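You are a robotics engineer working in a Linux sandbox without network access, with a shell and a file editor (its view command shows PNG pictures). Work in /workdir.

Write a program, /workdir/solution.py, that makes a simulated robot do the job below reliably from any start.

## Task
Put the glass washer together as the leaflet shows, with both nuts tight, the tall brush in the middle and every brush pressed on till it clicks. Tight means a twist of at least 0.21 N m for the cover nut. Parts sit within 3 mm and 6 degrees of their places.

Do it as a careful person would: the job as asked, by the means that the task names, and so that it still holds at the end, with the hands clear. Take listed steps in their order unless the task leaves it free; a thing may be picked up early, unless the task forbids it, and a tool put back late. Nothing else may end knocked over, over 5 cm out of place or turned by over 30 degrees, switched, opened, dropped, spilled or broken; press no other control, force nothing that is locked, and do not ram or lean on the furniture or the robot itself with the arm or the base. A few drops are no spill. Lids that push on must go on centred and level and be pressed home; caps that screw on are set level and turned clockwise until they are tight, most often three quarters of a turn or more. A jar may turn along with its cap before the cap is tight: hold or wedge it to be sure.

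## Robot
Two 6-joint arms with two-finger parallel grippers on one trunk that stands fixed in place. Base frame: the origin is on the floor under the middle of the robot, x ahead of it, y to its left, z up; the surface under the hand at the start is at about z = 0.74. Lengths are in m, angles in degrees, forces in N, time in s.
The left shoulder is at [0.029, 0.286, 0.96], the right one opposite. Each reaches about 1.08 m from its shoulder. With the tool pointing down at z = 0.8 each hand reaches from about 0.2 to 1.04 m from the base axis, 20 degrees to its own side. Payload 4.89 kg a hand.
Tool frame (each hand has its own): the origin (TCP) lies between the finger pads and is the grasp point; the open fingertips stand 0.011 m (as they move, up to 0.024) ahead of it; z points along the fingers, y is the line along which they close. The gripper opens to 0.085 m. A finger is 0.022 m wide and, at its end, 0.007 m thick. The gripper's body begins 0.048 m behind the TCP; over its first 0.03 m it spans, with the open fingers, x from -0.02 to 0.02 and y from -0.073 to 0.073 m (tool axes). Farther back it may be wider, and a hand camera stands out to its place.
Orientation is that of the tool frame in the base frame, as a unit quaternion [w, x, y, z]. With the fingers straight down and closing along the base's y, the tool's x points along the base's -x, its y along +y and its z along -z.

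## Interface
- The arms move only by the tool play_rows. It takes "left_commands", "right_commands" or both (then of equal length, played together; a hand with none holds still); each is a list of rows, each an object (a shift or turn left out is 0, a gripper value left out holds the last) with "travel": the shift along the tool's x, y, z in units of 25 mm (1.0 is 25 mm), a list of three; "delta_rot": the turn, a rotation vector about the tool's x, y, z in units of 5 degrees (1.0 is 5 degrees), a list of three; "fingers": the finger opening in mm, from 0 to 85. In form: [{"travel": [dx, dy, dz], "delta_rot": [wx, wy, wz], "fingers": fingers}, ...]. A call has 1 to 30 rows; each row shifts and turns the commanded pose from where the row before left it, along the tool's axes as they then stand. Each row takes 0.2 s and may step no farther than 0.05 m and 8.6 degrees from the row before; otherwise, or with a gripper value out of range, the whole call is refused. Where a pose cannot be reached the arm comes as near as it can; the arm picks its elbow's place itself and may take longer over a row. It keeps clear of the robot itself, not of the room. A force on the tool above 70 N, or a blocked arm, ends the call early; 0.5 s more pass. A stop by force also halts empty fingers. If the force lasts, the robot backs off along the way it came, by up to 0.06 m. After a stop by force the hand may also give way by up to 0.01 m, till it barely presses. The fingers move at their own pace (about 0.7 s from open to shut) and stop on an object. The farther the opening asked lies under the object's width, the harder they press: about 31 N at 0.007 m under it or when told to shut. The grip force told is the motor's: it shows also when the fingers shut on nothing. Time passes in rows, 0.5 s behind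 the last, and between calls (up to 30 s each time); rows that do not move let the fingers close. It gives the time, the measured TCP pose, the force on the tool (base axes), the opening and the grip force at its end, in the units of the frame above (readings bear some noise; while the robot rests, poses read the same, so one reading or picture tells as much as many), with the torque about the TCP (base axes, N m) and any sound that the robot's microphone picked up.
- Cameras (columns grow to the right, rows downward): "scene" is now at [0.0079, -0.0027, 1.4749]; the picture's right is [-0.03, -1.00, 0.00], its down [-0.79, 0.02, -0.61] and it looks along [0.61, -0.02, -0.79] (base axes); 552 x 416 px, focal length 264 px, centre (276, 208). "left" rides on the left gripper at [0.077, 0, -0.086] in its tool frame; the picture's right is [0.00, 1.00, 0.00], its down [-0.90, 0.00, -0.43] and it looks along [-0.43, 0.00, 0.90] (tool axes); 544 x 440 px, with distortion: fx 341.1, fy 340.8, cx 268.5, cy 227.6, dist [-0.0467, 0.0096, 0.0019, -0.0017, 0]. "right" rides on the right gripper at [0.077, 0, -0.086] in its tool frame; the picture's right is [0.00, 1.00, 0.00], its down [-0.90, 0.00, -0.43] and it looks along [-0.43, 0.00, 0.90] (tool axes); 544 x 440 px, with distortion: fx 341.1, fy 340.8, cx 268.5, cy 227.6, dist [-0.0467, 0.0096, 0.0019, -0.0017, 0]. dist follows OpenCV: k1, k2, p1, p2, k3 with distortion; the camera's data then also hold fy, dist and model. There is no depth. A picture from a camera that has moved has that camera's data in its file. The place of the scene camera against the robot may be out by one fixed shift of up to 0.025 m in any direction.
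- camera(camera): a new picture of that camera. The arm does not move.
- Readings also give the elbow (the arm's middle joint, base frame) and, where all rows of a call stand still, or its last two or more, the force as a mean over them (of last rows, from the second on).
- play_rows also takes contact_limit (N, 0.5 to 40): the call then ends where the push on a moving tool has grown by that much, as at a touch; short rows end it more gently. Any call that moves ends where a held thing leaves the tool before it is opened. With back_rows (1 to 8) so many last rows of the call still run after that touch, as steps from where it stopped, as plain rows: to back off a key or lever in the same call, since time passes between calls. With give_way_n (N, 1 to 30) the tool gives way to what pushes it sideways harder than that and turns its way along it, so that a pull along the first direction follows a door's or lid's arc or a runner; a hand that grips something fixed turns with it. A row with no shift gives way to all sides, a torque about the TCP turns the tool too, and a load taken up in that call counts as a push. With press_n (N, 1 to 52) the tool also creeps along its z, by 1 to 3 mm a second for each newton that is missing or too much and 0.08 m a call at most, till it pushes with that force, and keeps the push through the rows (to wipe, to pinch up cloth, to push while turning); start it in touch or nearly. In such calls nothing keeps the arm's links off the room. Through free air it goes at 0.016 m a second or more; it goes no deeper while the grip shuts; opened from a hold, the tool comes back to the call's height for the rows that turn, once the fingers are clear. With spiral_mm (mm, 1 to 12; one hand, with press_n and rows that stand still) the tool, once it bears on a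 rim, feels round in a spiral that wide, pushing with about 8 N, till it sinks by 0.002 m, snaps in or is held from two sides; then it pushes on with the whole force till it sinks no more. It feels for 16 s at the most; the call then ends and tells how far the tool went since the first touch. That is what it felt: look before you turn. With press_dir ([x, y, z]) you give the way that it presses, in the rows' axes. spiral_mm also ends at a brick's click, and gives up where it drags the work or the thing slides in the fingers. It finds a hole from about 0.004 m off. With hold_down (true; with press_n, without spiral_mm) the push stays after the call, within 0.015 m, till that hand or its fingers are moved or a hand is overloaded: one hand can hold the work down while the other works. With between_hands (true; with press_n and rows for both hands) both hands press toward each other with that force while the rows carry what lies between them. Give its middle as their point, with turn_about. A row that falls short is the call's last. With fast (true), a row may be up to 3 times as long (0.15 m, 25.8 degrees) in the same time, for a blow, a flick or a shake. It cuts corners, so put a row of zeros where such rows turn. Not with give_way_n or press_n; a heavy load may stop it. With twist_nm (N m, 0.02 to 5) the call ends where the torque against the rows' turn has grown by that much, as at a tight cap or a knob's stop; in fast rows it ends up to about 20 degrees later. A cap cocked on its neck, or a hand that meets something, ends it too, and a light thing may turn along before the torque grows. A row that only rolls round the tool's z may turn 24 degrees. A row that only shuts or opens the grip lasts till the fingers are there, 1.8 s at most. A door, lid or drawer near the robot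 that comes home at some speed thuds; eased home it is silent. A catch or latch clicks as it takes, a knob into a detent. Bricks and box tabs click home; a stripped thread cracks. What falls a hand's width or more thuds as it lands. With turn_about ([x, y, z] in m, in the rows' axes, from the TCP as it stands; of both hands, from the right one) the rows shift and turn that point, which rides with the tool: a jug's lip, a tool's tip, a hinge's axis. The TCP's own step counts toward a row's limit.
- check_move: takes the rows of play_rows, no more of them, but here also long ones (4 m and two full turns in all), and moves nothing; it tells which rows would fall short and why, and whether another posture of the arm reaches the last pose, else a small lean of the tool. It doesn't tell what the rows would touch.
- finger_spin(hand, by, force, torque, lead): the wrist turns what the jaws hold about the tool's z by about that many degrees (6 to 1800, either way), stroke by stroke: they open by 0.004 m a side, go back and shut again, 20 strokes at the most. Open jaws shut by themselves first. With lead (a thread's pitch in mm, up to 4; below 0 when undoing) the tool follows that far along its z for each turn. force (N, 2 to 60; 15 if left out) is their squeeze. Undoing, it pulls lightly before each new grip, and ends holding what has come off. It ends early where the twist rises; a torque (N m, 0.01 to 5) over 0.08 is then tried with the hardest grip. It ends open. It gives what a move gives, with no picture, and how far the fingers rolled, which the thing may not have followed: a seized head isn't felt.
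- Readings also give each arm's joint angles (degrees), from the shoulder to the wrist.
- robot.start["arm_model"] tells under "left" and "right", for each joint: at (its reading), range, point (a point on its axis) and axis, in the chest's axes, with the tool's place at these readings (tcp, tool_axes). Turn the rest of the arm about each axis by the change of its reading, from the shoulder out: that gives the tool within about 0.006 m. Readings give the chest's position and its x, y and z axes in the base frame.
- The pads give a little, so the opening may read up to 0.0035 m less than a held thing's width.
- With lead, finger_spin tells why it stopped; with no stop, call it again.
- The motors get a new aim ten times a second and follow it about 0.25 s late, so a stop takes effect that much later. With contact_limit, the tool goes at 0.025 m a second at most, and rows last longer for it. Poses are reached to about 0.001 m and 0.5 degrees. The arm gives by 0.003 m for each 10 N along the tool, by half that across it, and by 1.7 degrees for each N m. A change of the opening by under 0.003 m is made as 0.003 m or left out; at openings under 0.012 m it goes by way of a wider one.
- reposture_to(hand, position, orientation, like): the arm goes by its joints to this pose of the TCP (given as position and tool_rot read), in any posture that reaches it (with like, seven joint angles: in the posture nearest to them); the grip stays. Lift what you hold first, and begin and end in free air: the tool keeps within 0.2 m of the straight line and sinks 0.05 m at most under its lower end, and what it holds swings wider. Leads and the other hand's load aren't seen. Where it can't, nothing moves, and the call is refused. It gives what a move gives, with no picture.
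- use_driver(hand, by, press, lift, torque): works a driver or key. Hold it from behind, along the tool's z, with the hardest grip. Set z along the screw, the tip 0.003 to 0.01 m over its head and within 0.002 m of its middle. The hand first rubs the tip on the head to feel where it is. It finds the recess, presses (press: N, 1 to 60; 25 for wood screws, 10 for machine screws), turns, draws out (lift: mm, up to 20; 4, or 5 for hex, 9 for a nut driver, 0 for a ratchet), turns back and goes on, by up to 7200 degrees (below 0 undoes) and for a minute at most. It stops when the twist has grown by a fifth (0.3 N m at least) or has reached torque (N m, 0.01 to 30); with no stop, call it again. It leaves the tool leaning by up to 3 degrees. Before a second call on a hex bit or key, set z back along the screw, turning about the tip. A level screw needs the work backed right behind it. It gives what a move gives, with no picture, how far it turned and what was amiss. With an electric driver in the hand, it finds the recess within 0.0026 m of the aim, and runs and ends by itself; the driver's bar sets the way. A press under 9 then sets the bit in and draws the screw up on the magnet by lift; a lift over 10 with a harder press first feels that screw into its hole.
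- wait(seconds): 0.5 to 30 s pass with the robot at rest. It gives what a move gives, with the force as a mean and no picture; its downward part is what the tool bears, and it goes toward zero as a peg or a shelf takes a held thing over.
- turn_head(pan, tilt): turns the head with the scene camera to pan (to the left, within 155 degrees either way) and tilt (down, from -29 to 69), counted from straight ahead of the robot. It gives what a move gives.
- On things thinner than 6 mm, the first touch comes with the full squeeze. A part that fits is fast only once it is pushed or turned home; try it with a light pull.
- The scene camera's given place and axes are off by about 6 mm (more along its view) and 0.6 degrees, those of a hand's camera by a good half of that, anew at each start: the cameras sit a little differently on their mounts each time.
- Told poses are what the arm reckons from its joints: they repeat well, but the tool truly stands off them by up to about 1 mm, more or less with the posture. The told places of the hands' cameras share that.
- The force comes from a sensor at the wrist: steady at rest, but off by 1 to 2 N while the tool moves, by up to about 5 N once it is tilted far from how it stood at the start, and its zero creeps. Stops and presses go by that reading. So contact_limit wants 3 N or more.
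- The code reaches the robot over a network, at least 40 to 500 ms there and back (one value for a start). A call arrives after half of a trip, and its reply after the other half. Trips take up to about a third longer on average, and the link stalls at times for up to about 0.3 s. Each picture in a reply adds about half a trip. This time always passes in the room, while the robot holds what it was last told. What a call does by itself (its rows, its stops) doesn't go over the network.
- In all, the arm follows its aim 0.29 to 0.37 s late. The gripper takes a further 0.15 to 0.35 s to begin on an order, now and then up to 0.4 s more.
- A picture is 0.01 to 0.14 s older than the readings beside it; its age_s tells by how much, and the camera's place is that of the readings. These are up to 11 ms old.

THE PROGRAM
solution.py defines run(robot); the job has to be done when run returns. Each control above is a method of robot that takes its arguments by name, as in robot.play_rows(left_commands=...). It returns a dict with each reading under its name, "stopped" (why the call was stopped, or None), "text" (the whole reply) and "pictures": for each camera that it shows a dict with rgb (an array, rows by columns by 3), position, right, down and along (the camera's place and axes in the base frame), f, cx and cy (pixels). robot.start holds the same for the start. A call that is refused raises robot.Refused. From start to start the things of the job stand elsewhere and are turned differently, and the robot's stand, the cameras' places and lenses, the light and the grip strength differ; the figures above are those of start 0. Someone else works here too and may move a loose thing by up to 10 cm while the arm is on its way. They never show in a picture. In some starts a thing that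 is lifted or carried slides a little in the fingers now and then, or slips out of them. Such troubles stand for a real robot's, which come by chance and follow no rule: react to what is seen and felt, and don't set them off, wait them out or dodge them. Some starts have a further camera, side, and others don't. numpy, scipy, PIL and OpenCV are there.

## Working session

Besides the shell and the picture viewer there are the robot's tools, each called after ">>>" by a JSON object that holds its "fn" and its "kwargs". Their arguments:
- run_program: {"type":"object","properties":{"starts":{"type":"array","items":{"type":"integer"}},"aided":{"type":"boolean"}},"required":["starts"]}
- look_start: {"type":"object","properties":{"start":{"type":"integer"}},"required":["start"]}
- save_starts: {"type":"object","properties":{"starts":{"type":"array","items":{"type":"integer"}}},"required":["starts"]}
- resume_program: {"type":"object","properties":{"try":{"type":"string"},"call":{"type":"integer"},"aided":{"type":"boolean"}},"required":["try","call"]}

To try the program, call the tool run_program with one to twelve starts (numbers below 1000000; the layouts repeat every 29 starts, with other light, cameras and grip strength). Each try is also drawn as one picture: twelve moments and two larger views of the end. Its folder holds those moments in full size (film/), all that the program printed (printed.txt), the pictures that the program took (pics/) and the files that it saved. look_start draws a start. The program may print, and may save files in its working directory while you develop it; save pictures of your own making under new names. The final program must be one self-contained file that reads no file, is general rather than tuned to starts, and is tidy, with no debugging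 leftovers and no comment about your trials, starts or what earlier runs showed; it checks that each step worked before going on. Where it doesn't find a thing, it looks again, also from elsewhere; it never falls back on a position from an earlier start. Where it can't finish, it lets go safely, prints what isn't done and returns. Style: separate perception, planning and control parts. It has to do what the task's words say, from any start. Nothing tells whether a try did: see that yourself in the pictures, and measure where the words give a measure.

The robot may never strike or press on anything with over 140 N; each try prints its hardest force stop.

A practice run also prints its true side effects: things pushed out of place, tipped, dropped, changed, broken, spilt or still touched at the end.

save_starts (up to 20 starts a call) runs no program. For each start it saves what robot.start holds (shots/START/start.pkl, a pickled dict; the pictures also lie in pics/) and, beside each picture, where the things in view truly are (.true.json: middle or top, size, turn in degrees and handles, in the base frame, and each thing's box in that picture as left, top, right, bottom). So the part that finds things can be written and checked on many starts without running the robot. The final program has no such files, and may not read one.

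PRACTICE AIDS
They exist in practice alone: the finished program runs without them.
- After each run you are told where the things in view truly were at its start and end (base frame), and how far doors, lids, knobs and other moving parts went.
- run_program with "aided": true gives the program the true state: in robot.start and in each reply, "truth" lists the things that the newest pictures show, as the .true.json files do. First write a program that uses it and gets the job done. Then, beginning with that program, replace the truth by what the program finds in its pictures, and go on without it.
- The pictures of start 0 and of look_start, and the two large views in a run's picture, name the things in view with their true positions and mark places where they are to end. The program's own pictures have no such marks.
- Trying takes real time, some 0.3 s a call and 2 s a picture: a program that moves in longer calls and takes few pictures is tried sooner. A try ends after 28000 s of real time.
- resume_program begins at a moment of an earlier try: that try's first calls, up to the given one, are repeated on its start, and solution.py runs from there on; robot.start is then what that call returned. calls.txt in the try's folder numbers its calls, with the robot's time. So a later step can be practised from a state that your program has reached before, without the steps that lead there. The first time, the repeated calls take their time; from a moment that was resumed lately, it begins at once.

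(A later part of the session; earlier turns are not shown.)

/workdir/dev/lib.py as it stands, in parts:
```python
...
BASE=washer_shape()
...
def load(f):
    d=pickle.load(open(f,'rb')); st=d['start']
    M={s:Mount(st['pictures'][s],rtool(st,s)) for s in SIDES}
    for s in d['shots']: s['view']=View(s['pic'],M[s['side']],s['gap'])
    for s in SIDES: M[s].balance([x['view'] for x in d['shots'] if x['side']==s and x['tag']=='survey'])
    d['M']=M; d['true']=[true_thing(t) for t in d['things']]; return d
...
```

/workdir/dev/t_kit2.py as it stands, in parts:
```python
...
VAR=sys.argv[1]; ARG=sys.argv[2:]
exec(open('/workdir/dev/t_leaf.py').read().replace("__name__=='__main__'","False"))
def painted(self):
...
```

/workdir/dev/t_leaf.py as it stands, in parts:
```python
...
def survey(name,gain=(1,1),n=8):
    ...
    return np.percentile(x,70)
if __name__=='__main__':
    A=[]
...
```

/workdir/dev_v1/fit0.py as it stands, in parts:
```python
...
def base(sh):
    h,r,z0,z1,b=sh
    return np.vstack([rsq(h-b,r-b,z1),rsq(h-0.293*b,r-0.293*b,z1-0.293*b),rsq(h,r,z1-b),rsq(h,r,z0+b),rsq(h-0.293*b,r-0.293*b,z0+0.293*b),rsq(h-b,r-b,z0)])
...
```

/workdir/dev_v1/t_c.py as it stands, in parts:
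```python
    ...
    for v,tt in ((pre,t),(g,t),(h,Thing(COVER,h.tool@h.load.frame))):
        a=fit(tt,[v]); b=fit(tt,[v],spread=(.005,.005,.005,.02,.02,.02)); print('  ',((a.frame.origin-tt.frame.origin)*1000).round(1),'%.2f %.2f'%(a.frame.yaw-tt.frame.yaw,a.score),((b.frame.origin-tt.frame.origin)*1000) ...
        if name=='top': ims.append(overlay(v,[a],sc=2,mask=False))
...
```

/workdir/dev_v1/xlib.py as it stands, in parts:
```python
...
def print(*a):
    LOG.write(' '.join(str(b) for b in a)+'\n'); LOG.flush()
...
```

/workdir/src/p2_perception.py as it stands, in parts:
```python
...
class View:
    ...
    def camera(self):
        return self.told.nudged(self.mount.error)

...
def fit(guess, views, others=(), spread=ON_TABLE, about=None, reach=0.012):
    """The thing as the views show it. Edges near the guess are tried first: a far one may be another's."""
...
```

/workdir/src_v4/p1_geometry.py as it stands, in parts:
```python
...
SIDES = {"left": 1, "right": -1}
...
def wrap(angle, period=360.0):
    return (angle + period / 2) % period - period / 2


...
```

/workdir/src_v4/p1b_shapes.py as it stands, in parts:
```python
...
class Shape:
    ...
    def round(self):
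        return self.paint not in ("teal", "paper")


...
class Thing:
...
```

View /tmp/s.png

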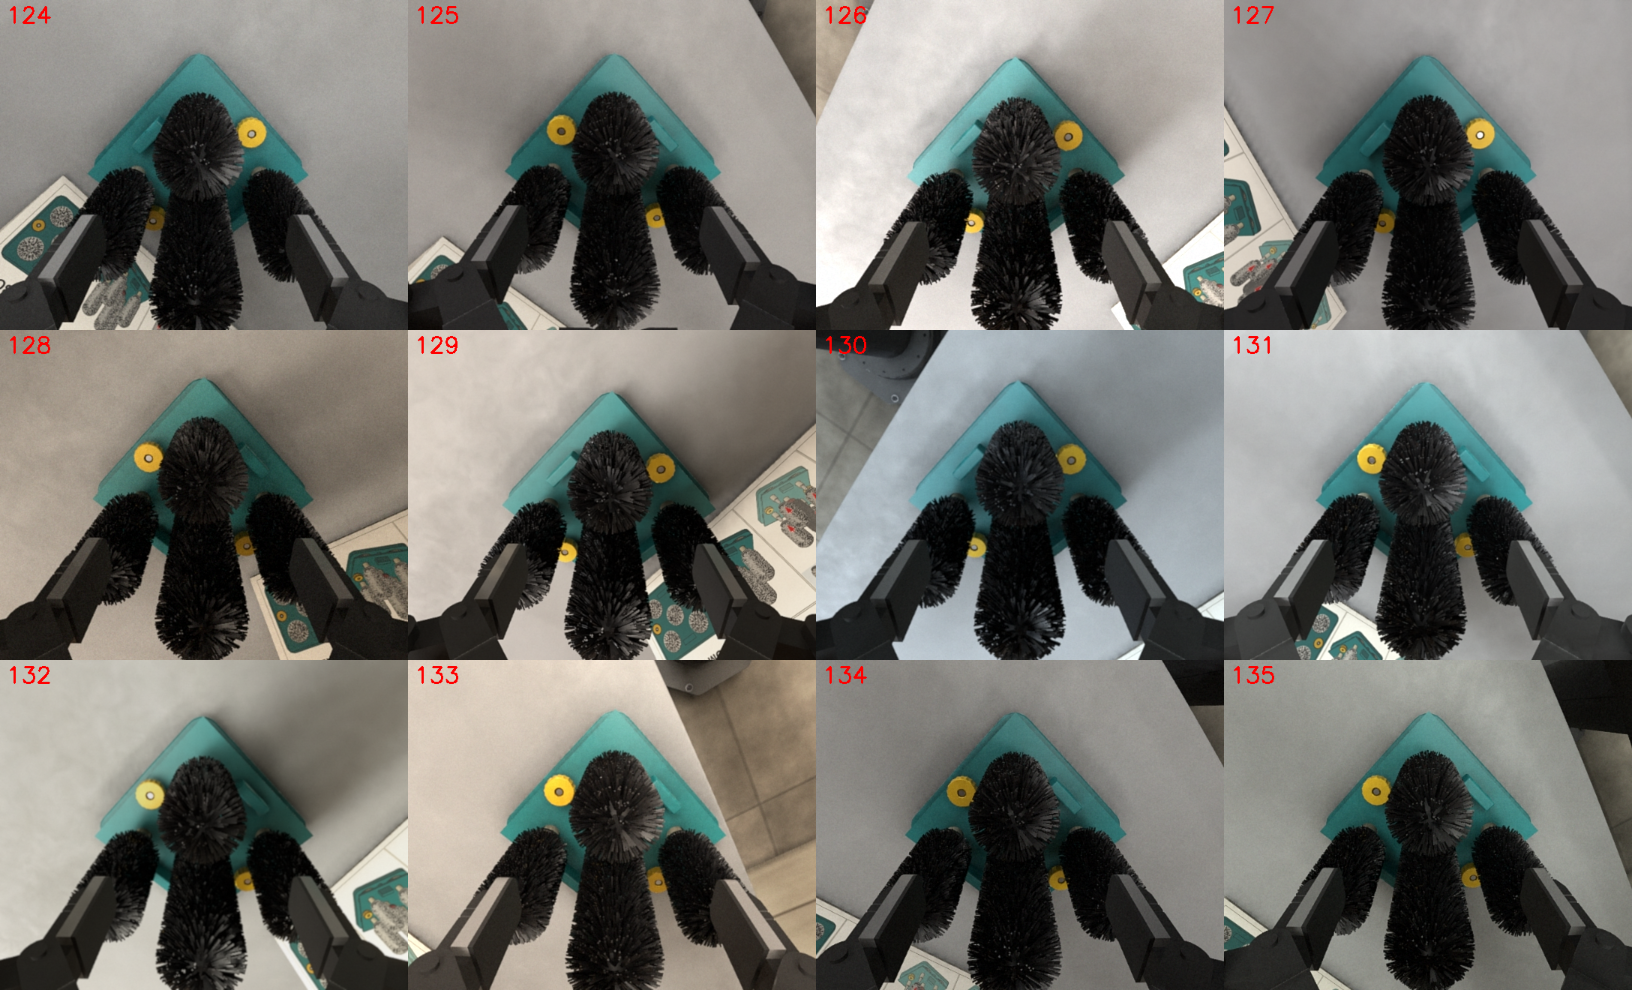

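View /workdir/runs/030_start134/film.png

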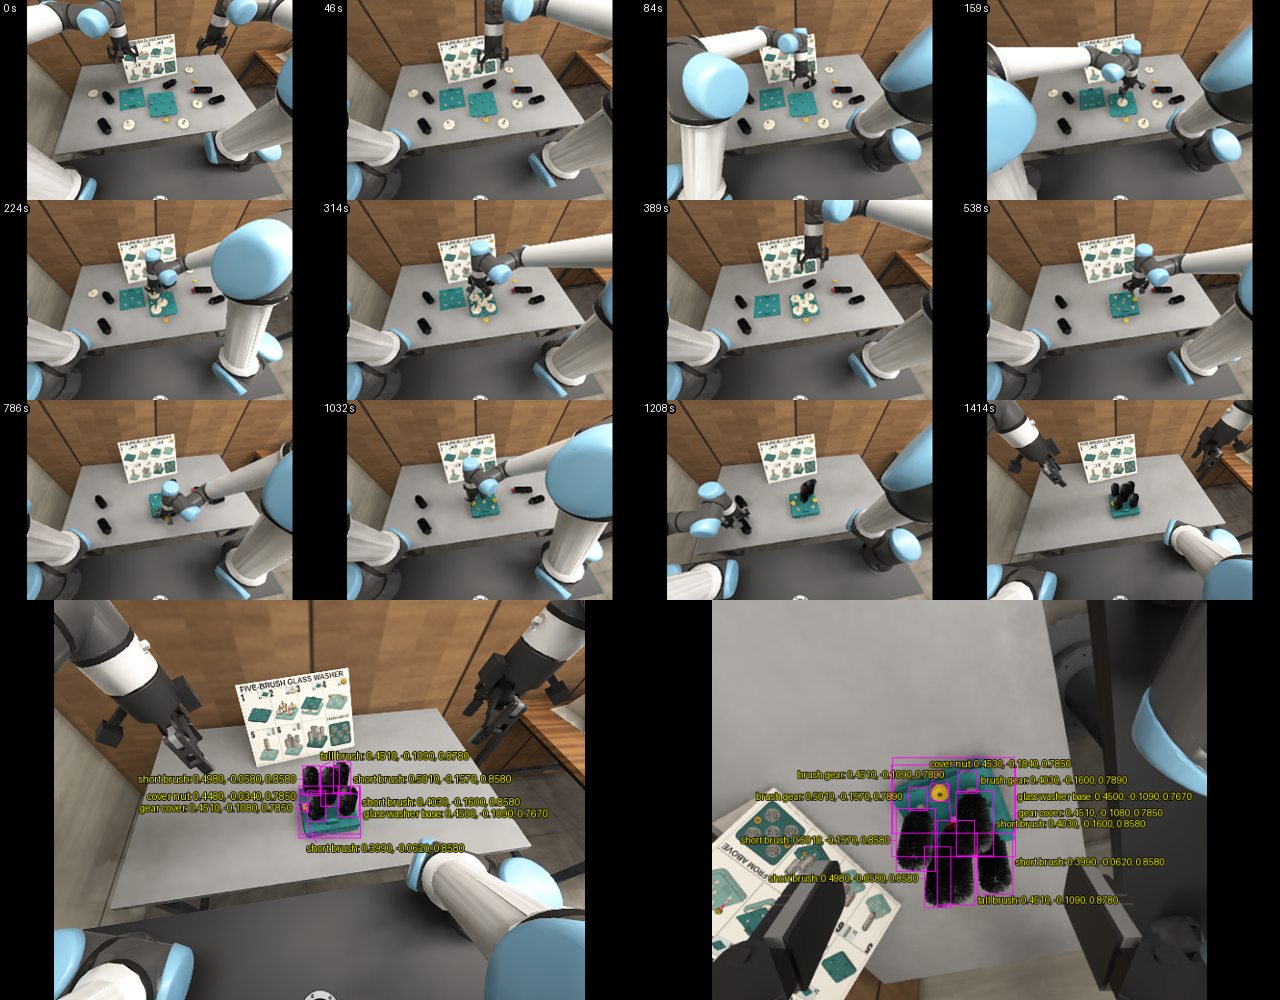

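```bash
cd /workdir; cat src/p5_job.py
```

```text
# ======================================================================================
# The job
# ======================================================================================

class Job:
    TRIES = 8
    NUT_TORQUE = 0.32       # in N m: half as much again as counts as tight
    NUT_PITCH = 0.00125
    SURVEYS = [((0.40, 0.66), (0.44, 0.14), 0), ((0.30, 0.53, 0.74), (0.56, 0.30, 0.02), 0),
               ((0.36, 0.62), (0.50, 0.22, -0.06), -50)]        # the camera's x and y, the hand's yaw

    def __init__(self, robot):
        self.link = Link(robot)
        self.hands = [Hand(self.link, side) for side in SIDES]  # the one at work comes first
        self.scene = Scene()
        self.to_do = list(SEATS)
        self.ready = False

    # --- moving about ----------------------------------------------------------------

    def other(self, hand):
        return next(other for other in self.hands if other is not hand)

    def go(self, hand, goal, fingers=None, tolerance=0.004):
        """Moves a hand by a clear way that is in reach. Tells whether there is one."""
        for _ in range(4):
            way = self.scene.plan_route(hand, self.other(hand), goal, max(hand.gap, fingers or 0))
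            if way is None:
                break
            if hand.reaches(*way):
                hand.move(*way, fingers=fingers, tolerance=tolerance)
                return True
        return False

    def park(self, hand):
        homes = [pose([x, y * SIDES[hand.side], 1.10]) for x, y in ((0.40, 0.62), (0.48, 0.58), (0.55, 0.62))]
        if not alike(homes, hand.aim).any() and not any(self.go(hand, home, tolerance=0.01) for home in homes):
            raise Trouble(f"the {hand.side} hand cannot get out of the way")

    def set_to_work(self, hand):
        self.hands = [hand, self.other(hand)]
        self.park(self.hands[1])

    def travel(self, hand, goal, fingers=None):
        self.set_to_work(hand)
        if not self.go(hand, goal, fingers):
            raise Trouble(f"the {hand.side} hand finds no clear way")

    def views_from(self, hand, *places):
        """A picture from each place, which is a list of poses, if one of these is free."""
        self.set_to_work(hand)
        space = self.scene.space(hand)
        return [hand.look() for poses in places
                if any(space.room([p], body_of(OPEN)) > 0.02 and self.go(hand, p, OPEN, 0.01) for p in poses)]

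    # --- finding things --------------------------------------------------------------

    def survey(self, number):
        """Pictures of the whole table; each number has its own places."""
        xs, ys, yaw = self.SURVEYS[number % len(self.SURVEYS)]
        views = []
        for hand in list(self.hands):
            sign = SIDES[hand.side]
            spots = [(x, y * sign, 1.18) for row, y in enumerate(ys) for x in xs[::(-1) ** row]]
            views += self.views_from(hand, *([viewing_pose(spot, 0, yaw * sign, -15)] for spot in spots))
        return views

    def take_stock(self, views, first=0):
        """Finds everything anew in the views of a survey, and makes the others while anything is missing."""
        scene = self.scene
        hints = [thing for thing in scene.things(self.hands[0]) if not thing.astray]
        found = [thing for thing in hints if thing.shape is LEAFLET]
        for number in range(len(self.SURVEYS)):
            missing = scene.stock() - Counter(thing.shape for thing in found)
            if missing:
                found += search(missing, self.survey(first + number) if number else views, found, hints)
        LOG("stock", self, found)
        scene.loose = [thing for thing in found if thing.shape is not scene.washer_shape()]
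        washers = [thing for thing in found if thing not in scene.loose]
        if washers:
            scene.move_washer(self.hands[0], washers[0].frame)
        elif not self.ready:
            raise Trouble("the base is not to be seen")

    def view_spot(self, hand, spot, *angles):
        """Pictures of a spot from nearby, one for each yaw and pitch."""
        places = ([viewing_pose(spot, distance, *pair) for distance in (0.26, 0.30, 0.34, 0.40)] for pair in angles)
        return self.views_from(hand, *places)

    def view_washer(self, hand, *angles):
        return self.view_spot(hand, self.scene.base[hand.side]([0, 0, 0.03]), *angles)

    def examine(self, guess):
        """Looks from all round for a part near the guess, and sees how it rests. Returns it, or None."""
        hand = max(self.hands, key=lambda hand: SIDES[hand.side] * guess.middle[1])
        views = self.view_spot(hand, guess.middle, (120, 0), (0, 10), (0, -30), (-120, 0))
        known = self.scene.pieces(hand, guess)
        thing = search_astray(guess, views, known) if len(views) > 1 else None
        LOG("examined", hand, guess, thing, len(views))
        return thing

    def find_strays(self, views, before):
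        """Examines the parts that are not where they were before, and the likely places of missing ones."""
        scene = self.scene
        for thing in [thing for thing in scene.loose if thing.shape in HANDLING and not taken(thing, before)]:
            seen = self.examine(thing)
            if seen and seen.astray:
                scene.loose[scene.loose.index(thing)] = seen
        for shape in (scene.stock() - Counter(thing.shape for thing in scene.loose)).elements():
            if shape in HANDLING:
                guesses = suspects(shape, views, scene.pieces(self.hands[0]))[:3]
                seen = next(filter(None, map(self.examine, guesses)), None)
                if seen:
                    scene.add(self.hands[0], seen)

    def get_ready(self):
        """Finds the base, calibrates both cameras on it, and then finds the rest."""
        scene = self.scene
        for hand in self.hands:
            hand.rise_to(1.08)
        views = self.survey(0)
        own = {hand: [view for view in views if view.mount is hand.mount] for hand in self.hands}
        for hand in self.hands:
            hand.mount.balance(own[hand])
        self.take_stock(views)
        bases, close = {}, []
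        for hand in list(self.hands):
            sign = SIDES[hand.side]
            around = self.view_washer(hand, (70 * sign, 0), (0, -25), (0, 15), (-70 * sign, 10), (-140 * sign, -10))
            base = calibrate(hand.mount, scene.washer(hand), around + own[hand])
            base = fit(base, around, reach=0.002)
            LOG("calibrated", hand, base)
            if not base.shows(0.85, 1.2):
                raise Trouble("the base is not where it was seen")
            bases[hand.side] = base.frame
            close += around
        self.take_stock(views + close)
        quarter = turn_to_studs(base, close)
        scene.base = {side: frame @ quarter for side, frame in bases.items()}
        self.ready = True

    def inspect(self, seat=None):
        """Sees where the washer stands now, and that this seat has its part. Brushes are felt instead."""
        scene, first, missed = self.scene, self.hands[0], 0
        for hand, near in [(first, first.aim[3]), (first, 50), (first, -50), (self.other(first), 0)]:
            across_corner = near + wrap(scene.base[hand.side].yaw + 45 - near, 90)
            for view in self.view_washer(hand, (across_corner, 0)):
                washer = fit_washer(scene.washer(hand), view, scene.loose)
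                LOG("washer", hand, self, washer)
                if washer.shows(0.8, 0.15):
                    scene.move_washer(hand, washer.frame)
                    if seat is None or seat.shape in BRUSHES:
                        return
                    place = scene.seat_frame(hand, seat)
                    play = (0.003, 0.003, HANDLING[seat.shape].rest, 0, 0, 0.02)
                    part = fit(Thing(seat.shape, place), [view], spread=play, reach=0.008)
                    LOG("part", hand, self, seat, part)
                    if part.shows(0.45, 0.25) and np.linalg.norm((part.frame.origin - place.origin)[:2]) < 0.008:
                        return
                    missed += 1
        if missed:
            scene.filled.remove(seat)
        raise Trouble(f"{seat.name} is not in its place" if missed else "the base is not where it was")

    # --- taking ----------------------------------------------------------------------

    def close_in(self, hand, thing, grip):
        """Hovers over the thing till the grip planned and the thing as seen from there agree."""
        for _ in range(4):
            self.travel(hand, grip.above, grip.opening)
            seen = fit(thing, [hand.look()], self.scene.pieces(hand, thing))
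            LOG("pre", hand, thing, seen, grip)
            if not seen.shows(0.6, 0.2):
                raise Trouble(f"the {thing.shape.name} is not where it was seen")
            thing.frame, planned = seen.frame, grip
            grip = self.scene.plan_grip(hand, thing, planned)[0]
            if grip is None:
                break
            if grip.is_like(planned):
                return grip
        raise Trouble(f"the {thing.shape.name} cannot be gripped")

    def take(self, hand, thing, grip):
        """Grips the thing, and notes how it sits in the fingers."""
        grip = self.close_in(hand, thing, grip)
        hand.move(advanced(grip.above, 0.01), tolerance=0.001)
        if not hand.reaches(grip.pose) or hand.feel_to(grip.pose):
            raise Trouble(f"the fingers do not get round the {thing.shape.name}")
        if not (hand.clasp() if thing.astray else hand.grip(thing.shape)):
            raise Trouble(f"the {thing.shape.name} was not gripped")
        load = Thing(thing.shape, tool_frame(hand.measured).inverse @ thing.frame)
        if thing.shape in BRUSHES:
            load = between_pads(load)
        elif not thing.astray:
            view = hand.look()
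            seen = fit(thing, [view], self.scene.things(hand, thing), reach=0.006)
            LOG("gripped", hand, thing, seen, view)
            if seen.score > 0.45:
                load.frame = view.tool.inverse @ seen.frame
            elif seen.seen > 0.35:
                raise Trouble(f"the {thing.shape.name} is not between the fingers as it should be")
        if thing.astray and hand.feel_to(raised(hand.aim, 0.012), limit=12):
            raise Trouble(f"the {thing.shape.name} is stuck")
        hand.load = load

    def pick(self, things):
        """Takes up one of these things. Returns the hand that has it, or None if none can be gripped."""
        plan = self.scene.plan_pick(self.hands, things)
        if plan is None:
            return None
        thing, hand, grip = plan
        try:
            self.take(hand, thing, grip)
        except Trouble:
            self.scene.failed.append(grip.pose)
            raise
        finally:
            self.scene.loose.remove(thing)
        hand.move(raised(hand.aim, 0.025))
        return hand

    def check_load(self, hand):
        """Sees how the load sits in the fingers now. Returns the picture."""
        view, load = hand.look(), hand.load
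        seen = fit_load(load, view, SIDE_PLAY if load.lies else HANDLING[load.shape].play)
        LOG("held", hand, load, seen, view)
        if seen.score < 0.45 or not hand.holds(load.shape):
            raise Trouble(f"the {load.shape.name} does not sit in the fingers as it should")
        if load.shape is not GEAR or np.linalg.norm((seen.frame.origin - load.frame.origin) / [1.8, 1.8, 3]) > 0.001:
            hand.load = seen
        if (load.frame.inverse @ seen.frame).tilt > 11:
            raise Trouble(f"the {load.shape.name} has swung round between the pads")
        return view

    def hand_over(self, giver):
        """Passes a brush held by its side to the other hand, which takes it by its top."""
        taker, shape = self.other(giver), giver.load.shape
        gap, approach = Scene.HANDOVER_GAP, Scene.HANDOVER_APPROACH
        giving = self.scene.plan_handover(giver, taker)
        if giving is None:
            raise Trouble("there is no room to hand the brush over")
        self.travel(giver, giving)

        def taking():
            return taking_pose(taker.side, Thing(shape, tool_frame(giver.measured) @ giver.load.frame))
        if not self.go(taker, advanced(taking(), -approach), gap):
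            raise Trouble(f"the {taker.side} hand finds no way to the brush")
        self.check_load(giver)
        taker.move(advanced(taking(), 0.01 - approach), tolerance=0.001)
        if taker.feel_to(taking()) or not taker.grip(shape):
            raise Trouble("the brush was not handed over")
        taker.load = held_by_top(shape)
        giver.set_fingers(gap)
        giver.move(advanced(giver.aim, -approach))
        return taker

    # --- putting on ------------------------------------------------------------------

    def hover(self, hand, seat, yaw):
        """Brings the load right over its seat. Returns the pose at which it would be seated."""
        scene, entry = self.scene, HANDLING[seat.shape].entry
        self.travel(hand, raised(posing(hand.load, scene.seat_frame(hand, seat), yaw), entry + 0.015))
        view = self.check_load(hand)
        washer = fit(scene.washer(hand), [view], [*scene.loose, Thing(seat.shape, view.tool @ hand.load.frame)])
        LOG("base", hand, self, washer)
        shift = np.linalg.norm(washer.frame.origin - scene.base[hand.side].origin)
        if washer.seen > 0.1 and (washer.score < 0.4 or (washer.score > 0.85 and shift > 0.005)):
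            raise Trouble("the base is not where it was")
        seated = posing(hand.load, scene.seat_frame(hand, seat), yaw)
        hand.move(raised(seated, entry + 0.010), tolerance=0.0006)
        return seated

    @staticmethod
    def slide_on(hand, seated):
        """Lowers the load, feeling for its pin, stud or shaft if it bears on it. Tells whether it went on."""
        rest, spirals = seated[2] + HANDLING[hand.load.shape].rest, 0
        for _ in range(6):
            if not hand.feel_to(at_height(hand.aim, seated[2] - 0.012)):
                return False
            LOG("touch", hand, seated)
            before = hand.measured[2]
            if before < rest:
                return True
            hand.press(8)
            LOG("push", hand, seated)
            if hand.measured[2] > max(before - 0.002, rest):
                if spirals == 2:
                    return False
                hand.press(8, spiral=0.005)
                LOG("spiral", hand, seated)
                spirals += 1
                if np.linalg.norm(hand.measured[:2] - seated[:2]) > 0.007:
                    return False
        return False

    def click(self, hand):
        """Presses a brush on till it clicks. Tells whether it did, or else holds against a light pull."""
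        for force in (22, 30, 38):
            hand.press(force, rows=6)
            LOG("press", hand)
            if "snap" in self.link.sounds:
                return True
        return hand.feel_to(raised(hand.aim, 0.006), limit=4)

    def put_on(self, shape):
        """Fetches a part of that shape and leaves it on a seat, which is returned."""
        hand = self.pick([thing for thing in self.scene.loose if thing.shape is shape and not thing.astray])
        if hand is None:
            raise Trouble(f"no {shape.name} is to be had")
        if hand.load.lies:
            hand = self.hand_over(hand)
        plan = self.scene.plan_placing(hand, hand.load, hand.aim[3])[0]
        if plan is None:
            raise Trouble(f"there is no room to put the {shape.name} on")
        seat, yaw = plan
        for _ in range(3):
            seated = self.hover(hand, seat, yaw)
            self.link.sounds = ""
            if self.slide_on(hand, seated) and (shape not in BRUSHES or self.click(hand)):
                hand.ease()
                hand.set_fingers(HANDLING[shape].release)
                self.scene.filled.append(seat)
                hand.move(raised(hand.aim, 0.075))
                return seat
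            hand.move(at_height(hand.aim, seated[2] + HANDLING[shape].entry + 0.015))
        raise Trouble(f"{seat.name} does not go on")

    def get_round(self, hand, spot):
        """Lowers the open fingers round a nut on its stud."""
        hand.move(raised(spot, 0.035), fingers=HANDLING[NUT].opening, tolerance=0.001)
        if hand.feel_to(spot):
            raise Trouble("the fingers do not get round the nut")

    def is_down(self, hand, spot, seat):
        """Feels for the top of a nut with the fingertips."""
        gap = 0.012
        down = self.scene.seat_frame(hand, seat).origin[2] + NUT.height + fingertip(gap)
        hand.move(at_height(spot, down + 0.018))
        hand.set_fingers(gap)
        touched = hand.feel_to(at_height(spot, down - 0.005))
        height = hand.measured[2] - down
        LOG("top", hand, touched, round(height * 1000, 1))
        hand.move(at_height(spot, down + 0.045))
        return touched and height < 0.003

    def tighten(self, seat):
        """Screws a nut down. One that jams before it is down is undone by a turn for the next try."""
        plan = self.scene.plan_tightening(self.hands, seat)
        if plan is None:
            raise Trouble(f"there is no room to turn {seat.name}")
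        hand, spot = plan
        self.travel(hand, raised(spot, 0.05), HANDLING[NUT].opening)
        self.get_round(hand, spot)
        for _ in range(12):
            tight = hand.screw(360, self.NUT_TORQUE, self.NUT_PITCH)
            LOG("screw", hand, spot)
            hand.move(spot, fingers=HANDLING[NUT].opening, tolerance=0.001)
            if tight and self.is_down(hand, spot, seat):
                return
            if tight:
                self.get_round(hand, spot)
                hand.screw(-360, 2 * self.NUT_TORQUE, self.NUT_PITCH)
                break
        raise Trouble(f"{seat.name} does not get tight on the cover")

    def next_step(self):
        """Finishes the part that is on its seat already, or else fetches the next."""
        if not self.ready:
            self.get_ready()
            return
        begun = [seat for seat in self.to_do if seat in self.scene.filled]
        seat = begun[0] if begun else self.put_on(self.to_do[0].shape)
        self.inspect(seat)
        if seat.shape is NUT:
            self.tighten(seat)
            self.inspect(seat)
        self.to_do.remove(seat)
        LOG("done", self.hands[0], seat)

    # --- recovering ------------------------------------------------------------------

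    def put_down(self, hand):
        """The load may hang lower than is known, so it is carried with some height to spare."""
        self.set_to_work(hand)
        hand.rise_to(hand.aim[2] + 0.05)
        spot = self.scene.plan_put_down(hand)
        if spot is None:
            raise Trouble(f"there is no room to put the {hand.load.shape.name} down")
        self.travel(hand, raised(spot, 0.06))
        hand.feel_to(raised(spot, -0.012))
        hand.set_fingers(HANDLING[hand.load.shape].opening)
        hand.back_out(0.06)

    def free_hands(self):
        """Draws the hands back, and sets what they still hold on the table."""
        for hand in sorted(self.hands, key=lambda hand: hand.load is not None):
            if hand.load and hand.squeezes:
                self.put_down(hand)
            elif hand.load or hand.aim[2] < 0.98:
                hand.set_fingers(hand.gap + 0.012 if hand.squeezes else hand.gap)
                hand.back_out(0.06)
            hand.rise_to(0.98)

    def recover(self, attempt):
        """Frees the hands and finds everything anew. A part astray is taken up, for the next try to set down."""
        self.free_hands()
        if self.ready:
            before = [thing for thing in self.scene.loose if not thing.astray]
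            views = self.survey(attempt)
            self.take_stock(views, attempt)
            self.find_strays(views, before)
            if self.pick([thing for thing in self.scene.loose if thing.astray]):
                raise Trouble("a part has fallen awry")
            self.inspect()

    def assemble(self):
        """Does step after step, and gives up when one has failed too often."""
        failures = 0
        while self.to_do:
            try:
                if failures:
                    self.recover(failures - 1)
                self.next_step()
                failures = 0
            except Trouble as trouble:
                LOG("TROUBLE", trouble)
                failures += 1
                if failures == self.TRIES:
                    raise
                print(f"Looking again because {trouble}.")

    def stand_back(self, hand):
        """Leaves the hand well clear of the washer, facing it."""
        base = self.scene.base.get(hand.side)
        if base is None or not self.go(hand, viewing_pose(base.origin, 0.62, -70 * SIDES[hand.side], 12), OPEN, 0.01):
            self.park(hand)

    def clear_away(self):
        for _ in range(2):
            with suppress(Trouble):
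                self.free_hands()
        for hand in self.hands:
            with suppress(Trouble):
                self.stand_back(hand)


def run(robot):
    job = Job(robot)
    try:
        job.assemble()
    except Trouble as trouble:
        print(f"Gave up because {trouble}. Not done: {', '.join(seat.name for seat in job.to_do)}.")
    finally:
        job.clear_away()
```

```bash
cd /workdir; cat > dev/t_shift.py <<'EOF'
import sys
ARG=sys.argv[1:]
exec(open('/workdir/dev/t_leaf.py').read().replace("__name__=='__main__'","False"))
name=ARG[0]; V,T=survey(name,n=200); base=[t for t in T if t.shape is BASE][0]
fs=[os.path.basename(f) for f in sorted(glob.glob(f'/workdir/runs/{name}/pics/*.png'),key=lambda f:int(os.path.basename(f).split('_')[0])) if os.path.basename(f)[:-4].split('_')[1] in SIDES and int(os.path.basename(f).split('_')[0])>0]
bare=replace(BASE,faces=BASE.faces[:1])
for f,v in zip(fs,V):
    t=fit(Thing(bare,base.frame),[v],reach=0.02)
    if t.score>0.6 and t.seen>0.25: print(f,'%.2f %.2f'%(t.score,t.seen),((t.frame.origin-base.frame.origin)[:2]*1000).round(0),round(wrap(t.frame.yaw-base.frame.yaw,90),1))
EOF
python dev/t_shift.py 030_start134; grep camera runs/030_start134/calls.txt | awk '{printf "%s:%s ",$1,$2}'
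```

```text
015_left.png 0.96 0.34 [-7. -4.] -0.3
019_left.png 0.98 0.78 [-4. -4.] 0.3
025_right.png 1.00 0.53 [-0.  2.] 0.0
032_right.png 1.00 0.46 [-5.  0.] -0.2
035_right.png 1.00 1.00 [-2.  0.] -0.2
039_right.png 0.68 0.96 [-0.  1.] -0.2
046_right.png 0.81 1.00 [1. 0.] -0.3
068_left.png 0.74 1.00 [-1.  2.] -0.6
072_left.png 0.74 0.99 [-1.  3.] 0.1
118_right.png 0.72 0.65 [ 0. -0.] -0.2
126_right.png 0.62 1.00 [0. 1.] -0.3
230_left.png 0.98 0.31 [-17. -14.] 2.1
233_left.png 0.95 0.72 [-14. -14.] 2.2
238_right.png 0.99 0.56 [-10.  -7.] 2.2
244_right.png 1.00 0.44 [-15.  -9.] 1.8
248_right.png 1.00 1.00 [-11.  -9.] 2.0
257_left.png 0.78 0.27 [-11. -21.] 2.2
260_left.png 0.64 0.35 [-10. -19.] 2.0
362_right.png 0.78 0.30 [-10.   2.] 1.6
528_right.png 0.94 0.35 [-10.  -9.] 1.9
7:9.5 10:12.7 13:16.1 16:19.2 21:26.0 24:29.4 27:32.7 30:35.9 33:50.2 36:54.7 39:58.0 42:62.1 45:66.6 50:79.2 53:83.7 56:86.9 59:92.0 62:96.5 65:132.8 70:139.2 74:146.3 83:159.3 88:173.2 93:179.6 97:188.4 104:198.6 107:206.4 112:212.9 116:224.2 123:234.3 128:246.4 133:252.9 137:264.1 144:274.4 149:286.8 156:295.3 160:303.5 167:313.8 172:325.4 177:333.8 181:341.2 191:363.0 194:366.2 197:369.6 200:372.8 205:379.6 208:382.8 211:386.2 214:389.5 219:407.9 222:413.4 225:416.5 228:422.5 232:437.7 235:443.1 238:446.4 241:452.2 244:462.9 247:473.1 253:482.3 257:490.0 265:502.9 270:515.2 276:522.8 280:529.4 289:541.8 314:773.7 317:778.4 322:784.8 326:793.0 335:805.3 361:1038.7 364:1045.6 376:1078.9 386:1101.1 398:1118.2 403:1129.0 414:1163.7 424:1185.7 436:1202.2 439:1207.8 451:1233.3 461:1255.5 471:1270.3 474:1278.5 484:1297.3 494:1320.6 504:1335.3 507:1345.8 517:1366.6 529:1389.8 539:1404.2 
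```

```bash
cd /workdir; python - <<'EOF'
import glob,os,cv2,numpy as np
fs=sorted(glob.glob('runs/030_start134/pics/*.png'),key=lambda f:int(os.path.basename(f).split('_')[0]))
fs=[f for f in fs if 126<=int(os.path.basename(f).split('_')[0])<=233]
print([os.path.basename(f) for f in fs])
ims=[]
for f in fs[-20:]:
    im=cv2.imread(f); cv2.putText(im,os.path.basename(f)[:-4],(8,30),0,1,(0,0,255),2); ims.append(cv2.resize(im,(340,275)))
while len(ims)%5: ims.append(np.zeros_like(ims[0]))
cv2.imwrite('/tmp/s.png',np.vstack([np.hstack(ims[k:k+5]) for k in range(0,len(ims),5)]))
EOF
sed -n 150,192p runs/030_start134/calls.txt | tr '\n' ';'
```

```text
['126_right.png', '129_right.png', '135_right.png', '140_right.png', '147_right.png', '153_left.png', '159_left.png', '163_left.png', '171_left.png', '177_right.png', '184_right.png', '189_right.png', '197_right.png', '202_left.png', '208_left.png', '212_left.png', '223_left.png', '226_left.png', '230_left.png', '233_left.png']
150 288.2 s play_rows;151 289.3 s play_rows;152 290.4 s play_rows;153 290.6 s check_move;154 293.6 s play_rows;155 295.1 s play_rows;156 295.3 s camera;157 296.8 s play_rows;158 298.5 s check_move;159 303.2 s play_rows;160 303.5 s camera;161 304.8 s play_rows;162 307.2 s play_rows;163 308.8 s play_rows;164 310.1 s play_rows;165 310.6 s check_move;166 313.5 s play_rows;167 313.8 s camera;168 315.9 s check_move;169 319.8 s play_rows;170 320.2 s check_move;171 325.1 s play_rows;172 325.4 s camera;173 327.4 s play_rows;174 327.7 s check_move;175 331.8 s play_rows;176 333.5 s play_rows;177 333.8 s camera;178 335.2 s play_rows;179 337.1 s check_move;180 341.0 s play_rows;181 341.2 s camera;182 342.9 s play_rows;183 346.3 s check_move;184 349.9 s play_rows;185 352.9 s play_rows;186 354.4 s play_rows;187 355.8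 s play_rows;188 357.5 s play_rows;189 357.8 s check_move;190 362.8 s play_rows;191 363.0 s camera;192 363.4 s check_move;
```

View /tmp/s.png

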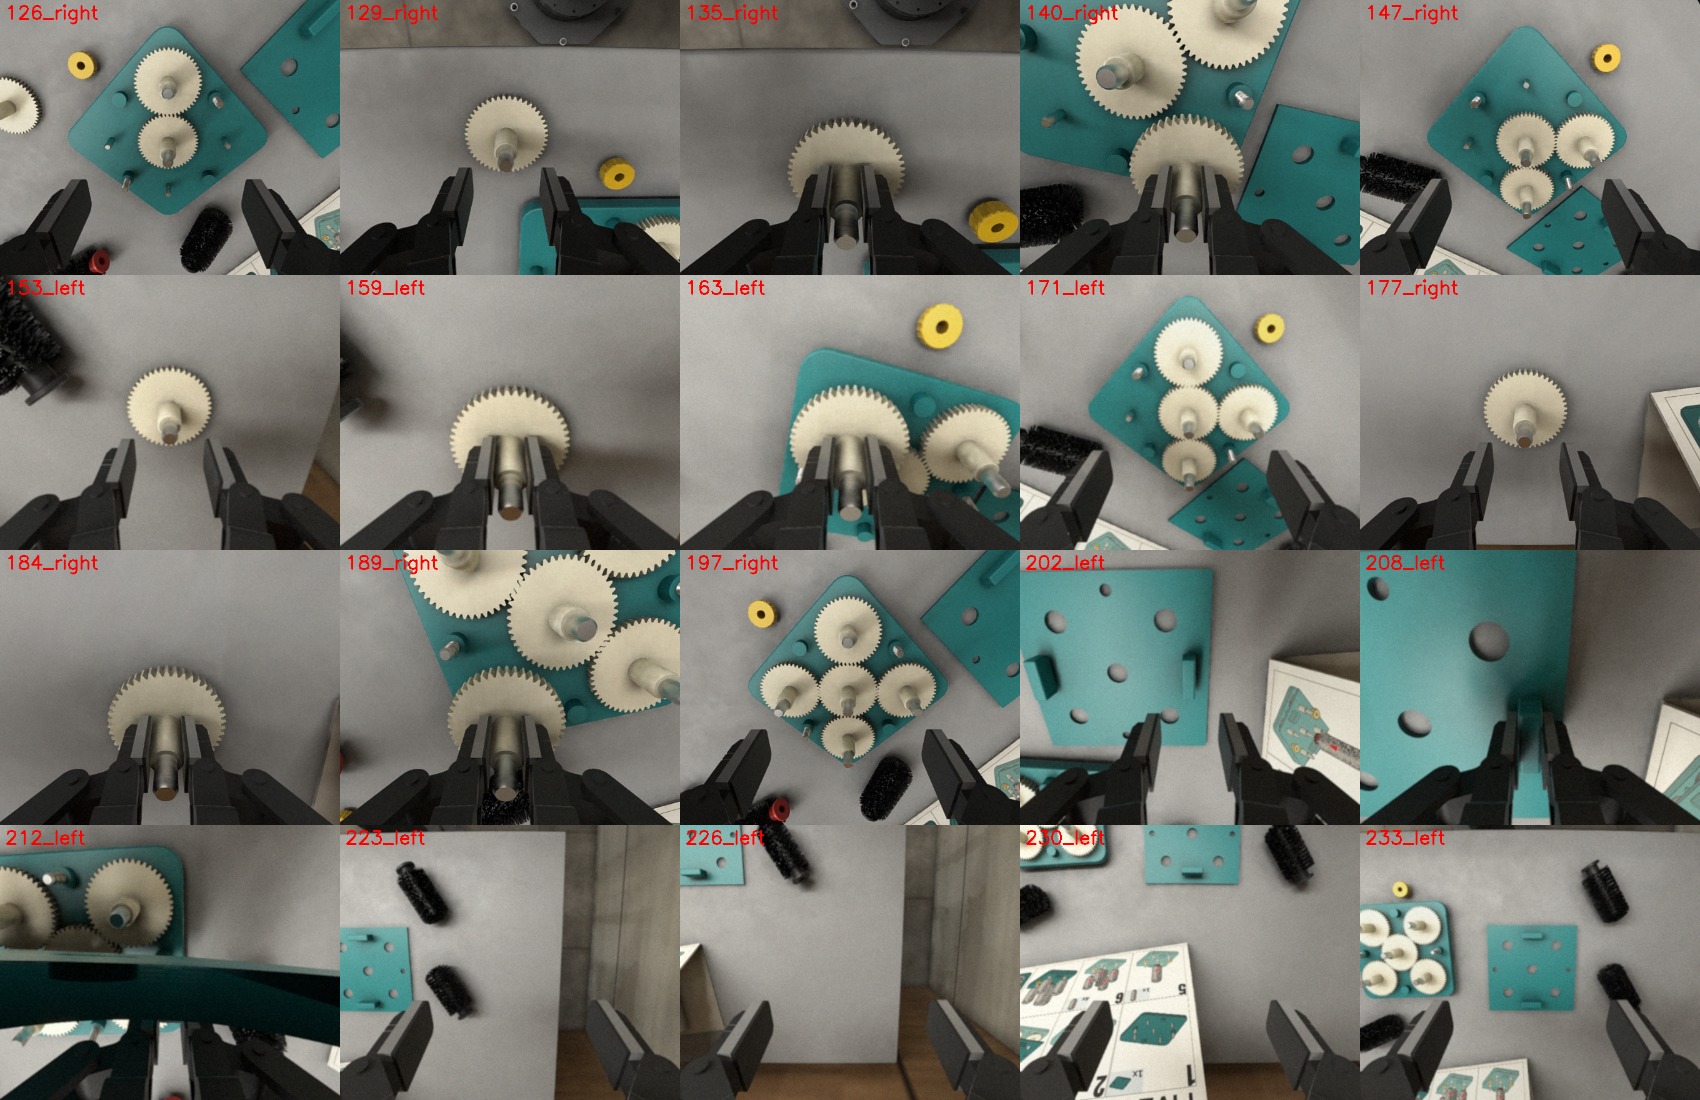

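```bash
cd /workdir; ls runs/030_start134/ runs/030_start134/film; for n in 202 208 212 223; do python -c "
import json,sys;d=json.load(open('runs/030_start134/pics/${n}_left.json'));print({k:d[k] for k in ('position','right','down','along')})"; done; cat > solution.py <<'EOF'
import cv2, numpy as np
def run(robot):
    s = robot.start
    print({k: v for k, v in s.items() if k.startswith('left') or k in ('stopped', 'text')})
    for cam in ('scene', 'left', 'right'):
        robot.camera(camera=cam)
EOF
sed -n 1,200p src/p4_control.py
```

```text
runs/030_start134/:
calls.txt
film
film.png
pics
printed.txt
solution.py

runs/030_start134/film:
00_0s.png
01_46s.png
02_84s.png
03_159s.png
04_224s.png
05_314s.png
06_389s.png
07_538s.png
08_786s.png
09_1032s.png
10_1208s.png
11_1414s.png
{'position': [0.6126, 0.1939, 0.947], 'right': [0.9981, 0.0618, -0.0], 'down': [0.0559, -0.9038, 0.4244], 'along': [0.0261, -0.4235, -0.9055]}
{'position': [0.6125, 0.1949, 0.8567], 'right': [0.998, 0.0625, -0.0004], 'down': [0.0566, -0.8998, 0.4325], 'along': [0.0267, -0.4317, -0.9016]}
{'position': [0.531, -0.0232, 0.953], 'right': [1.0, -0.0028, 0.0038], 'down': [-0.0041, -0.9041, 0.4272], 'along': [0.0021, -0.4273, -0.9041]}
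{'position': [0.4004, 0.4405, 1.1797], 'right': [-0.0024, 1.0, -0.0002], 'down': [0.9842, 0.0024, 0.1771], 'along': [0.1771, 0.0003, -0.9842]}


# ======================================================================================
# Control
# ======================================================================================

class Trouble(Exception):
    """A step went wrong in a way that looking again and retrying may mend."""


class Link:
    """The robot's calls, with its newest readings and the sounds heard so far."""

    def __init__(self, robot):
        self.robot, self.readings, self.sounds = robot, dict(robot.start), ""

    def call(self, name, **arguments):
        try:
            reply = getattr(self.robot, name)(**arguments)
        except self.robot.Refused as refusal:
            raise Trouble(f"the robot refused a call: {refusal}") from None
        self.readings.update(reply)
        self.sounds += str(reply.get("heard") or "")
        return reply


class Hand:
    """One arm with its gripper and camera.

    Rows continue from the commanded pose, which the robot does not report. `aim` is the
    estimate of it, kept true by the measured pose after each move.
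    """
    ROW_SHIFT, ROW_TURN, CALL_ROWS = 0.045, 8.0, 30
    GIVE = 0.0004       # how far the aim lies beyond the tool for each newton of push

    def __init__(self, link, side):
        self.link, self.side = link, side
        self.arm = Arm(link.readings, side)
        self.aim = self.measured
        self.mount = Mount(link.readings["pictures"][side], tool_frame(self.aim))
        self.load = None        # the thing held, in the tool's frame

    def _reading(self, name):
        return self.link.readings[f"{self.side}_{name}"]

    @property
    def measured(self):
        w, x, y, z = self._reading("tool_rot")
        frame = Frame(self._reading("position"), Rotation.from_quat([x, y, z, w]).as_matrix())
        return pose_of(frame, self.arm.rough_yaw(self._reading("joint angles")))

    @property
    def gap(self):
        return self._reading("finger_gap")

    @property
    def squeezes(self):
        return self._reading("grasp_force") > 8

    def holds(self, shape):
        return self.squeezes and -0.004 < self.gap - HANDLING[shape].width < 0.003

    def look(self):
        return View(self.link.call("camera", camera=self.side)["pictures"][self.side], self.mount, self.gap)

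    def _rows(self, poses):
        frames = [tool_frame(p) for p in [self.aim, *poses]]
        changes = [before.inverse @ after for before, after in zip(frames, frames[1:])]
        return [{"travel": (change.origin / 0.025).tolist(),
                 "delta_rot": (Rotation.from_matrix(change.axes).as_rotvec(degrees=True) / 5).tolist()}
                for change in changes]

    def _play(self, rows, **options):
        """Tells why the rows ended early, or nothing if they did not."""
        reply = self.link.call("play_rows", **{f"{self.side}_commands": rows}, **options)
        stop = reply["stopped"] or ("out of reach" if "out of reach" in reply["text"] else "")
        if stop:
            self.aim = self.measured
        return stop

    def _follow(self, waypoints, fingers=None, **options):
        """Plays the way through the waypoints, gently with a load. Tells why it ended early, if it did."""
        pace = 0.55 if self.load else 1.0
        poses = poses_along([self.aim, *waypoints], self.ROW_SHIFT * pace, self.ROW_TURN * pace)
        for first in range(0, len(poses), self.CALL_ROWS):
            part = poses[first:first + self.CALL_ROWS]
            rows = self._rows(part)
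            if fingers is not None and first == 0:
                rows[0]["fingers"] = fingers * 1000
            stop = self._play(rows, **options)
            if stop == "out of reach":
                self.arm.refused.append(part[-1])
            if stop:
                return stop
            self.aim = part[-1]
        return ""

    def reaches(self, *waypoints):
        """Asks the robot whether the way is in reach, and remembers where it is not."""
        poses = poses_along([self.aim, *waypoints], 0.03, 15)
        poses = poses[::-int(np.ceil(len(poses) / self.CALL_ROWS))][::-1]
        reply = self.link.call("check_move", **{f"{self.side}_commands": self._rows(poses)})
        short = re.search(r"would fall short\D*(\d+)", reply["text"])
        if short:
            self.arm.refused.append(poses[int(short[1]) - 1])
        return not short

    def move(self, *waypoints, fingers=None, tolerance=0.004):
        """Goes through free air, and mends the end pose if it is off by more than the tolerance."""
        for _ in range(3):
            stop = self._follow(waypoints, fingers)
            if stop:
                raise Trouble(f"the {self.side} hand did not get there: {stop}")
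            if self.load and not self.squeezes:
                raise Trouble(f"the {self.side} hand has lost the {self.load.shape.name}")
            error = self.measured - self.aim
            shift, angle = np.linalg.norm(error[:3]), np.abs(error[3:]).max()
            self.aim = self.aim + error * np.repeat([1 if shift > 0.0013 else 0.35, 1 if angle > 0.7 else 0.35], 3)
            if shift < tolerance and angle < 0.7:
                return
            waypoints, fingers = waypoints[-1:], None

    def feel_to(self, goal, limit=5.0):
        """Goes slowly in a straight line. Tells whether it touched something on the way."""
        start = self.aim
        stop = self._follow([goal], contact_limit=limit)
        if "force on the tool changed" in stop:
            way = goal - start
            self.aim = start + way * np.dot(self.measured[:3] - start[:3], way[:3]) / np.dot(way[:3], way[:3])
        elif stop:
            raise Trouble(f"the {self.side} hand was stopped: {stop}")
        return bool(stop)

    def back_out(self, distance):
        """Draws back along the fingers, as far as it can."""
        self._follow([advanced(self.aim, -distance)])

    def rise_to(self, z):
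        """Goes straight up to that height, as far as it can."""
        if self.aim[2] < z:
            self._follow([at_height(self.aim, z)])

    def set_fingers(self, gap):
        """Whatever they held is no longer counted as a load."""
        self.load = None
        self._play([{"fingers": min(gap, OPEN) * 1000}])

    def grip(self, shape):
        """Shuts the fingers firmly on a thing of that shape. Tells whether they hold it."""
        self.set_fingers(HANDLING[shape].width - 0.010)
        return self.holds(shape)

    def clasp(self):
        """Shuts the fingers on whatever is between them. Tells whether there is something."""
        self.set_fingers(0)
        return self.squeezes and self.gap > 0.008

    def press(self, force, rows=3, spiral=None):
        """Presses straight down, feeling round for a hole if a spiral's width is given, and eases off."""
        options = {"spiral_mm": spiral * 1000} if spiral else {}
        if not self._play([{}] * rows, press_n=force, press_dir=(-tool_frame(self.aim).axes[2]).tolist(), **options):
            self.aim = raised(self.measured, -self.GIVE * force)
        self.ease()

    def ease(self):
        """Takes the downward push off the tool."""
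        push = self._reading("force")[2]
        if push > 2:
            self.rise_to(self.aim[2] + self.GIVE * (push - 1))

    def screw(self, degrees, torque, pitch):
        """Turns what is between the fingers, clockwise for positive degrees. Tells whether it got that tight."""
        lead = np.sign(degrees) * pitch * 1000
        reply = self.link.call("finger_spin", hand=self.side, by=degrees, force=15, torque=torque, lead=lead)
        self.aim, stop = self.measured, reply["stopped"] or ""
        if "nothing" in stop:
            raise Trouble(f"the {self.side} hand has nothing to turn")
        return "rose to the torque" in stop
```

>>> {"fn": "resume_program", "kwargs": {"try": "030_start134", "call": 178}}

```text
start 134: the program ran to its end; ended at 336 s after 3 calls; force stops 0; side effects: washer cover is still touched; picture: runs/031_start134/film.png
truly, at the start (base frame, m): glass washer base middle [0.46, -0.1, 0.767], turned -90.0 degrees; brush gear middle [0.628, 0.397, 0.769], turned 20.0 degrees; brush gear middle [0.335, 0.134, 0.769], turned -147.0 degrees; brush gear middle [0.773, -0.388, 0.769], turned 92.0 degrees; brush gear middle [0.422, -0.346, 0.769], turned 113.0 degrees; brush gear middle [0.293, -0.21, 0.769], turned -159.0 degrees; gear cover middle [0.547, 0.113, 0.753], turned -86.0 degrees; tall brush middle [0.528, -0.413, 0.766], turned -97.0 degrees; short brush middle [0.425, -0.486, 0.766], turned -78.0 degrees; short brush middle [0.624, -0.183, 0.766], turned 115.0 degrees; short brush middle [0.557, 0.277, 0.766], turned -148.0 degrees; short brush middle [0.34, 0.281, 0.766], turned 31.0 degrees; cover nut middle [0.331, -0.105, 0.749], turned -86.0 degrees; cover nut middle [0.637, -0.394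, 0.749], turned -25.0 degrees; leaflet middle [0.82, -0.057, 0.873], turned -81.0 degrees
truly, at the end (base frame, m): glass washer base middle [0.46, -0.1, 0.767], turned -90.0 degrees; brush gear middle [0.411, -0.15, 0.789], turned 35.0 degrees; brush gear middle [0.46, -0.1, 0.789], turned -147.0 degrees; brush gear middle [0.51, -0.15, 0.789], turned 77.0 degrees; brush gear middle [0.411, -0.05, 0.789], turned 99.0 degrees; brush gear middle [0.51, -0.05, 0.789], turned -143.0 degrees; gear cover middle [0.547, 0.113, 0.778], turned -86.0 degrees; tall brush middle [0.528, -0.413, 0.766], turned -97.0 degrees; short brush middle [0.425, -0.486, 0.766], turned -78.0 degrees; short brush middle [0.624, -0.183, 0.766], turned 115.0 degrees; short brush middle [0.557, 0.277, 0.766], turned -148.0 degrees; short brush middle [0.34, 0.281, 0.766], turned 31.0 degrees; cover nut middle [0.331, -0.105, 0.749], turned -86.0 degrees; cover nut middle [0.637, -0.394, 0.749], turned -25.0 degrees; leaflet middle [0.82, -0.057, 0.873], turned -81.0 degrees
{'stopped': None, 'text': "clock: 335.2\nleft_position: [0.6173, 0.1184, 0.7958]\nleft_tool_rot: [0.002, 0.684, 0.729, -0.001]\nleft_force: [0.0, 0.4, -2.1]\nleft_wrist_torque: [-0.03, -0.14, -0.01]\nleft_finger_gap: 0.0118\nleft_grasp_force: 26.8\nleft_joint angles: [16.2, 34.1, 0.0, 100.3, 134.5, 89.8, -70.2]\nleft_elbow: [0.287, 0.347, 1.312]\nright_position: [0.4014, -0.6205, 1.0986]\nright_tool_rot: [0.0, -0.001, 1.0, 0.002]\nright_force: [0.4, -0.1, 0.1]\nright_wrist_torque: [0.0, 0.08, 0.01]\nright_finger_gap: 0.0851\nright_grasp_force: 0.0\nright_joint angles: [-50.3, -16.1, 0.0, 110.1, 93.8, 89.9, -50.4]\nright_elbow: [-0.01, -0.325, 1.3679]\nleft joints allow a turn about the tool's z of: [100.0, -240.0]\nchest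 position: [-0.0001, -0.0001, 0.96]\nchest axes: [[1.0, 0.0, 0.0], [0.0, 1.0, 0.0], [0.0, 0.0, 1.0]]\nhead pan, tilt: [-8.2, 55.2]", 'left_position': [0.6173, 0.1184, 0.7958], 'left_tool_rot': [0.002, 0.684, 0.729, -0.001], 'left_force': [0.0, 0.4, -2.1], 'left_wrist_torque': [-0.03, -0.14, -0.01], 'left_finger_gap': 0.0118, 'left_grasp_force': 26.8, 'left_joint angles': [16.2, 34.1, 0.0, 100.3, 134.5, 89.8, -70.2], 'left_elbow': [0.287, 0.347, 1.312], "left joints allow a turn about the tool's z of": [100.0, -240.0]}
```

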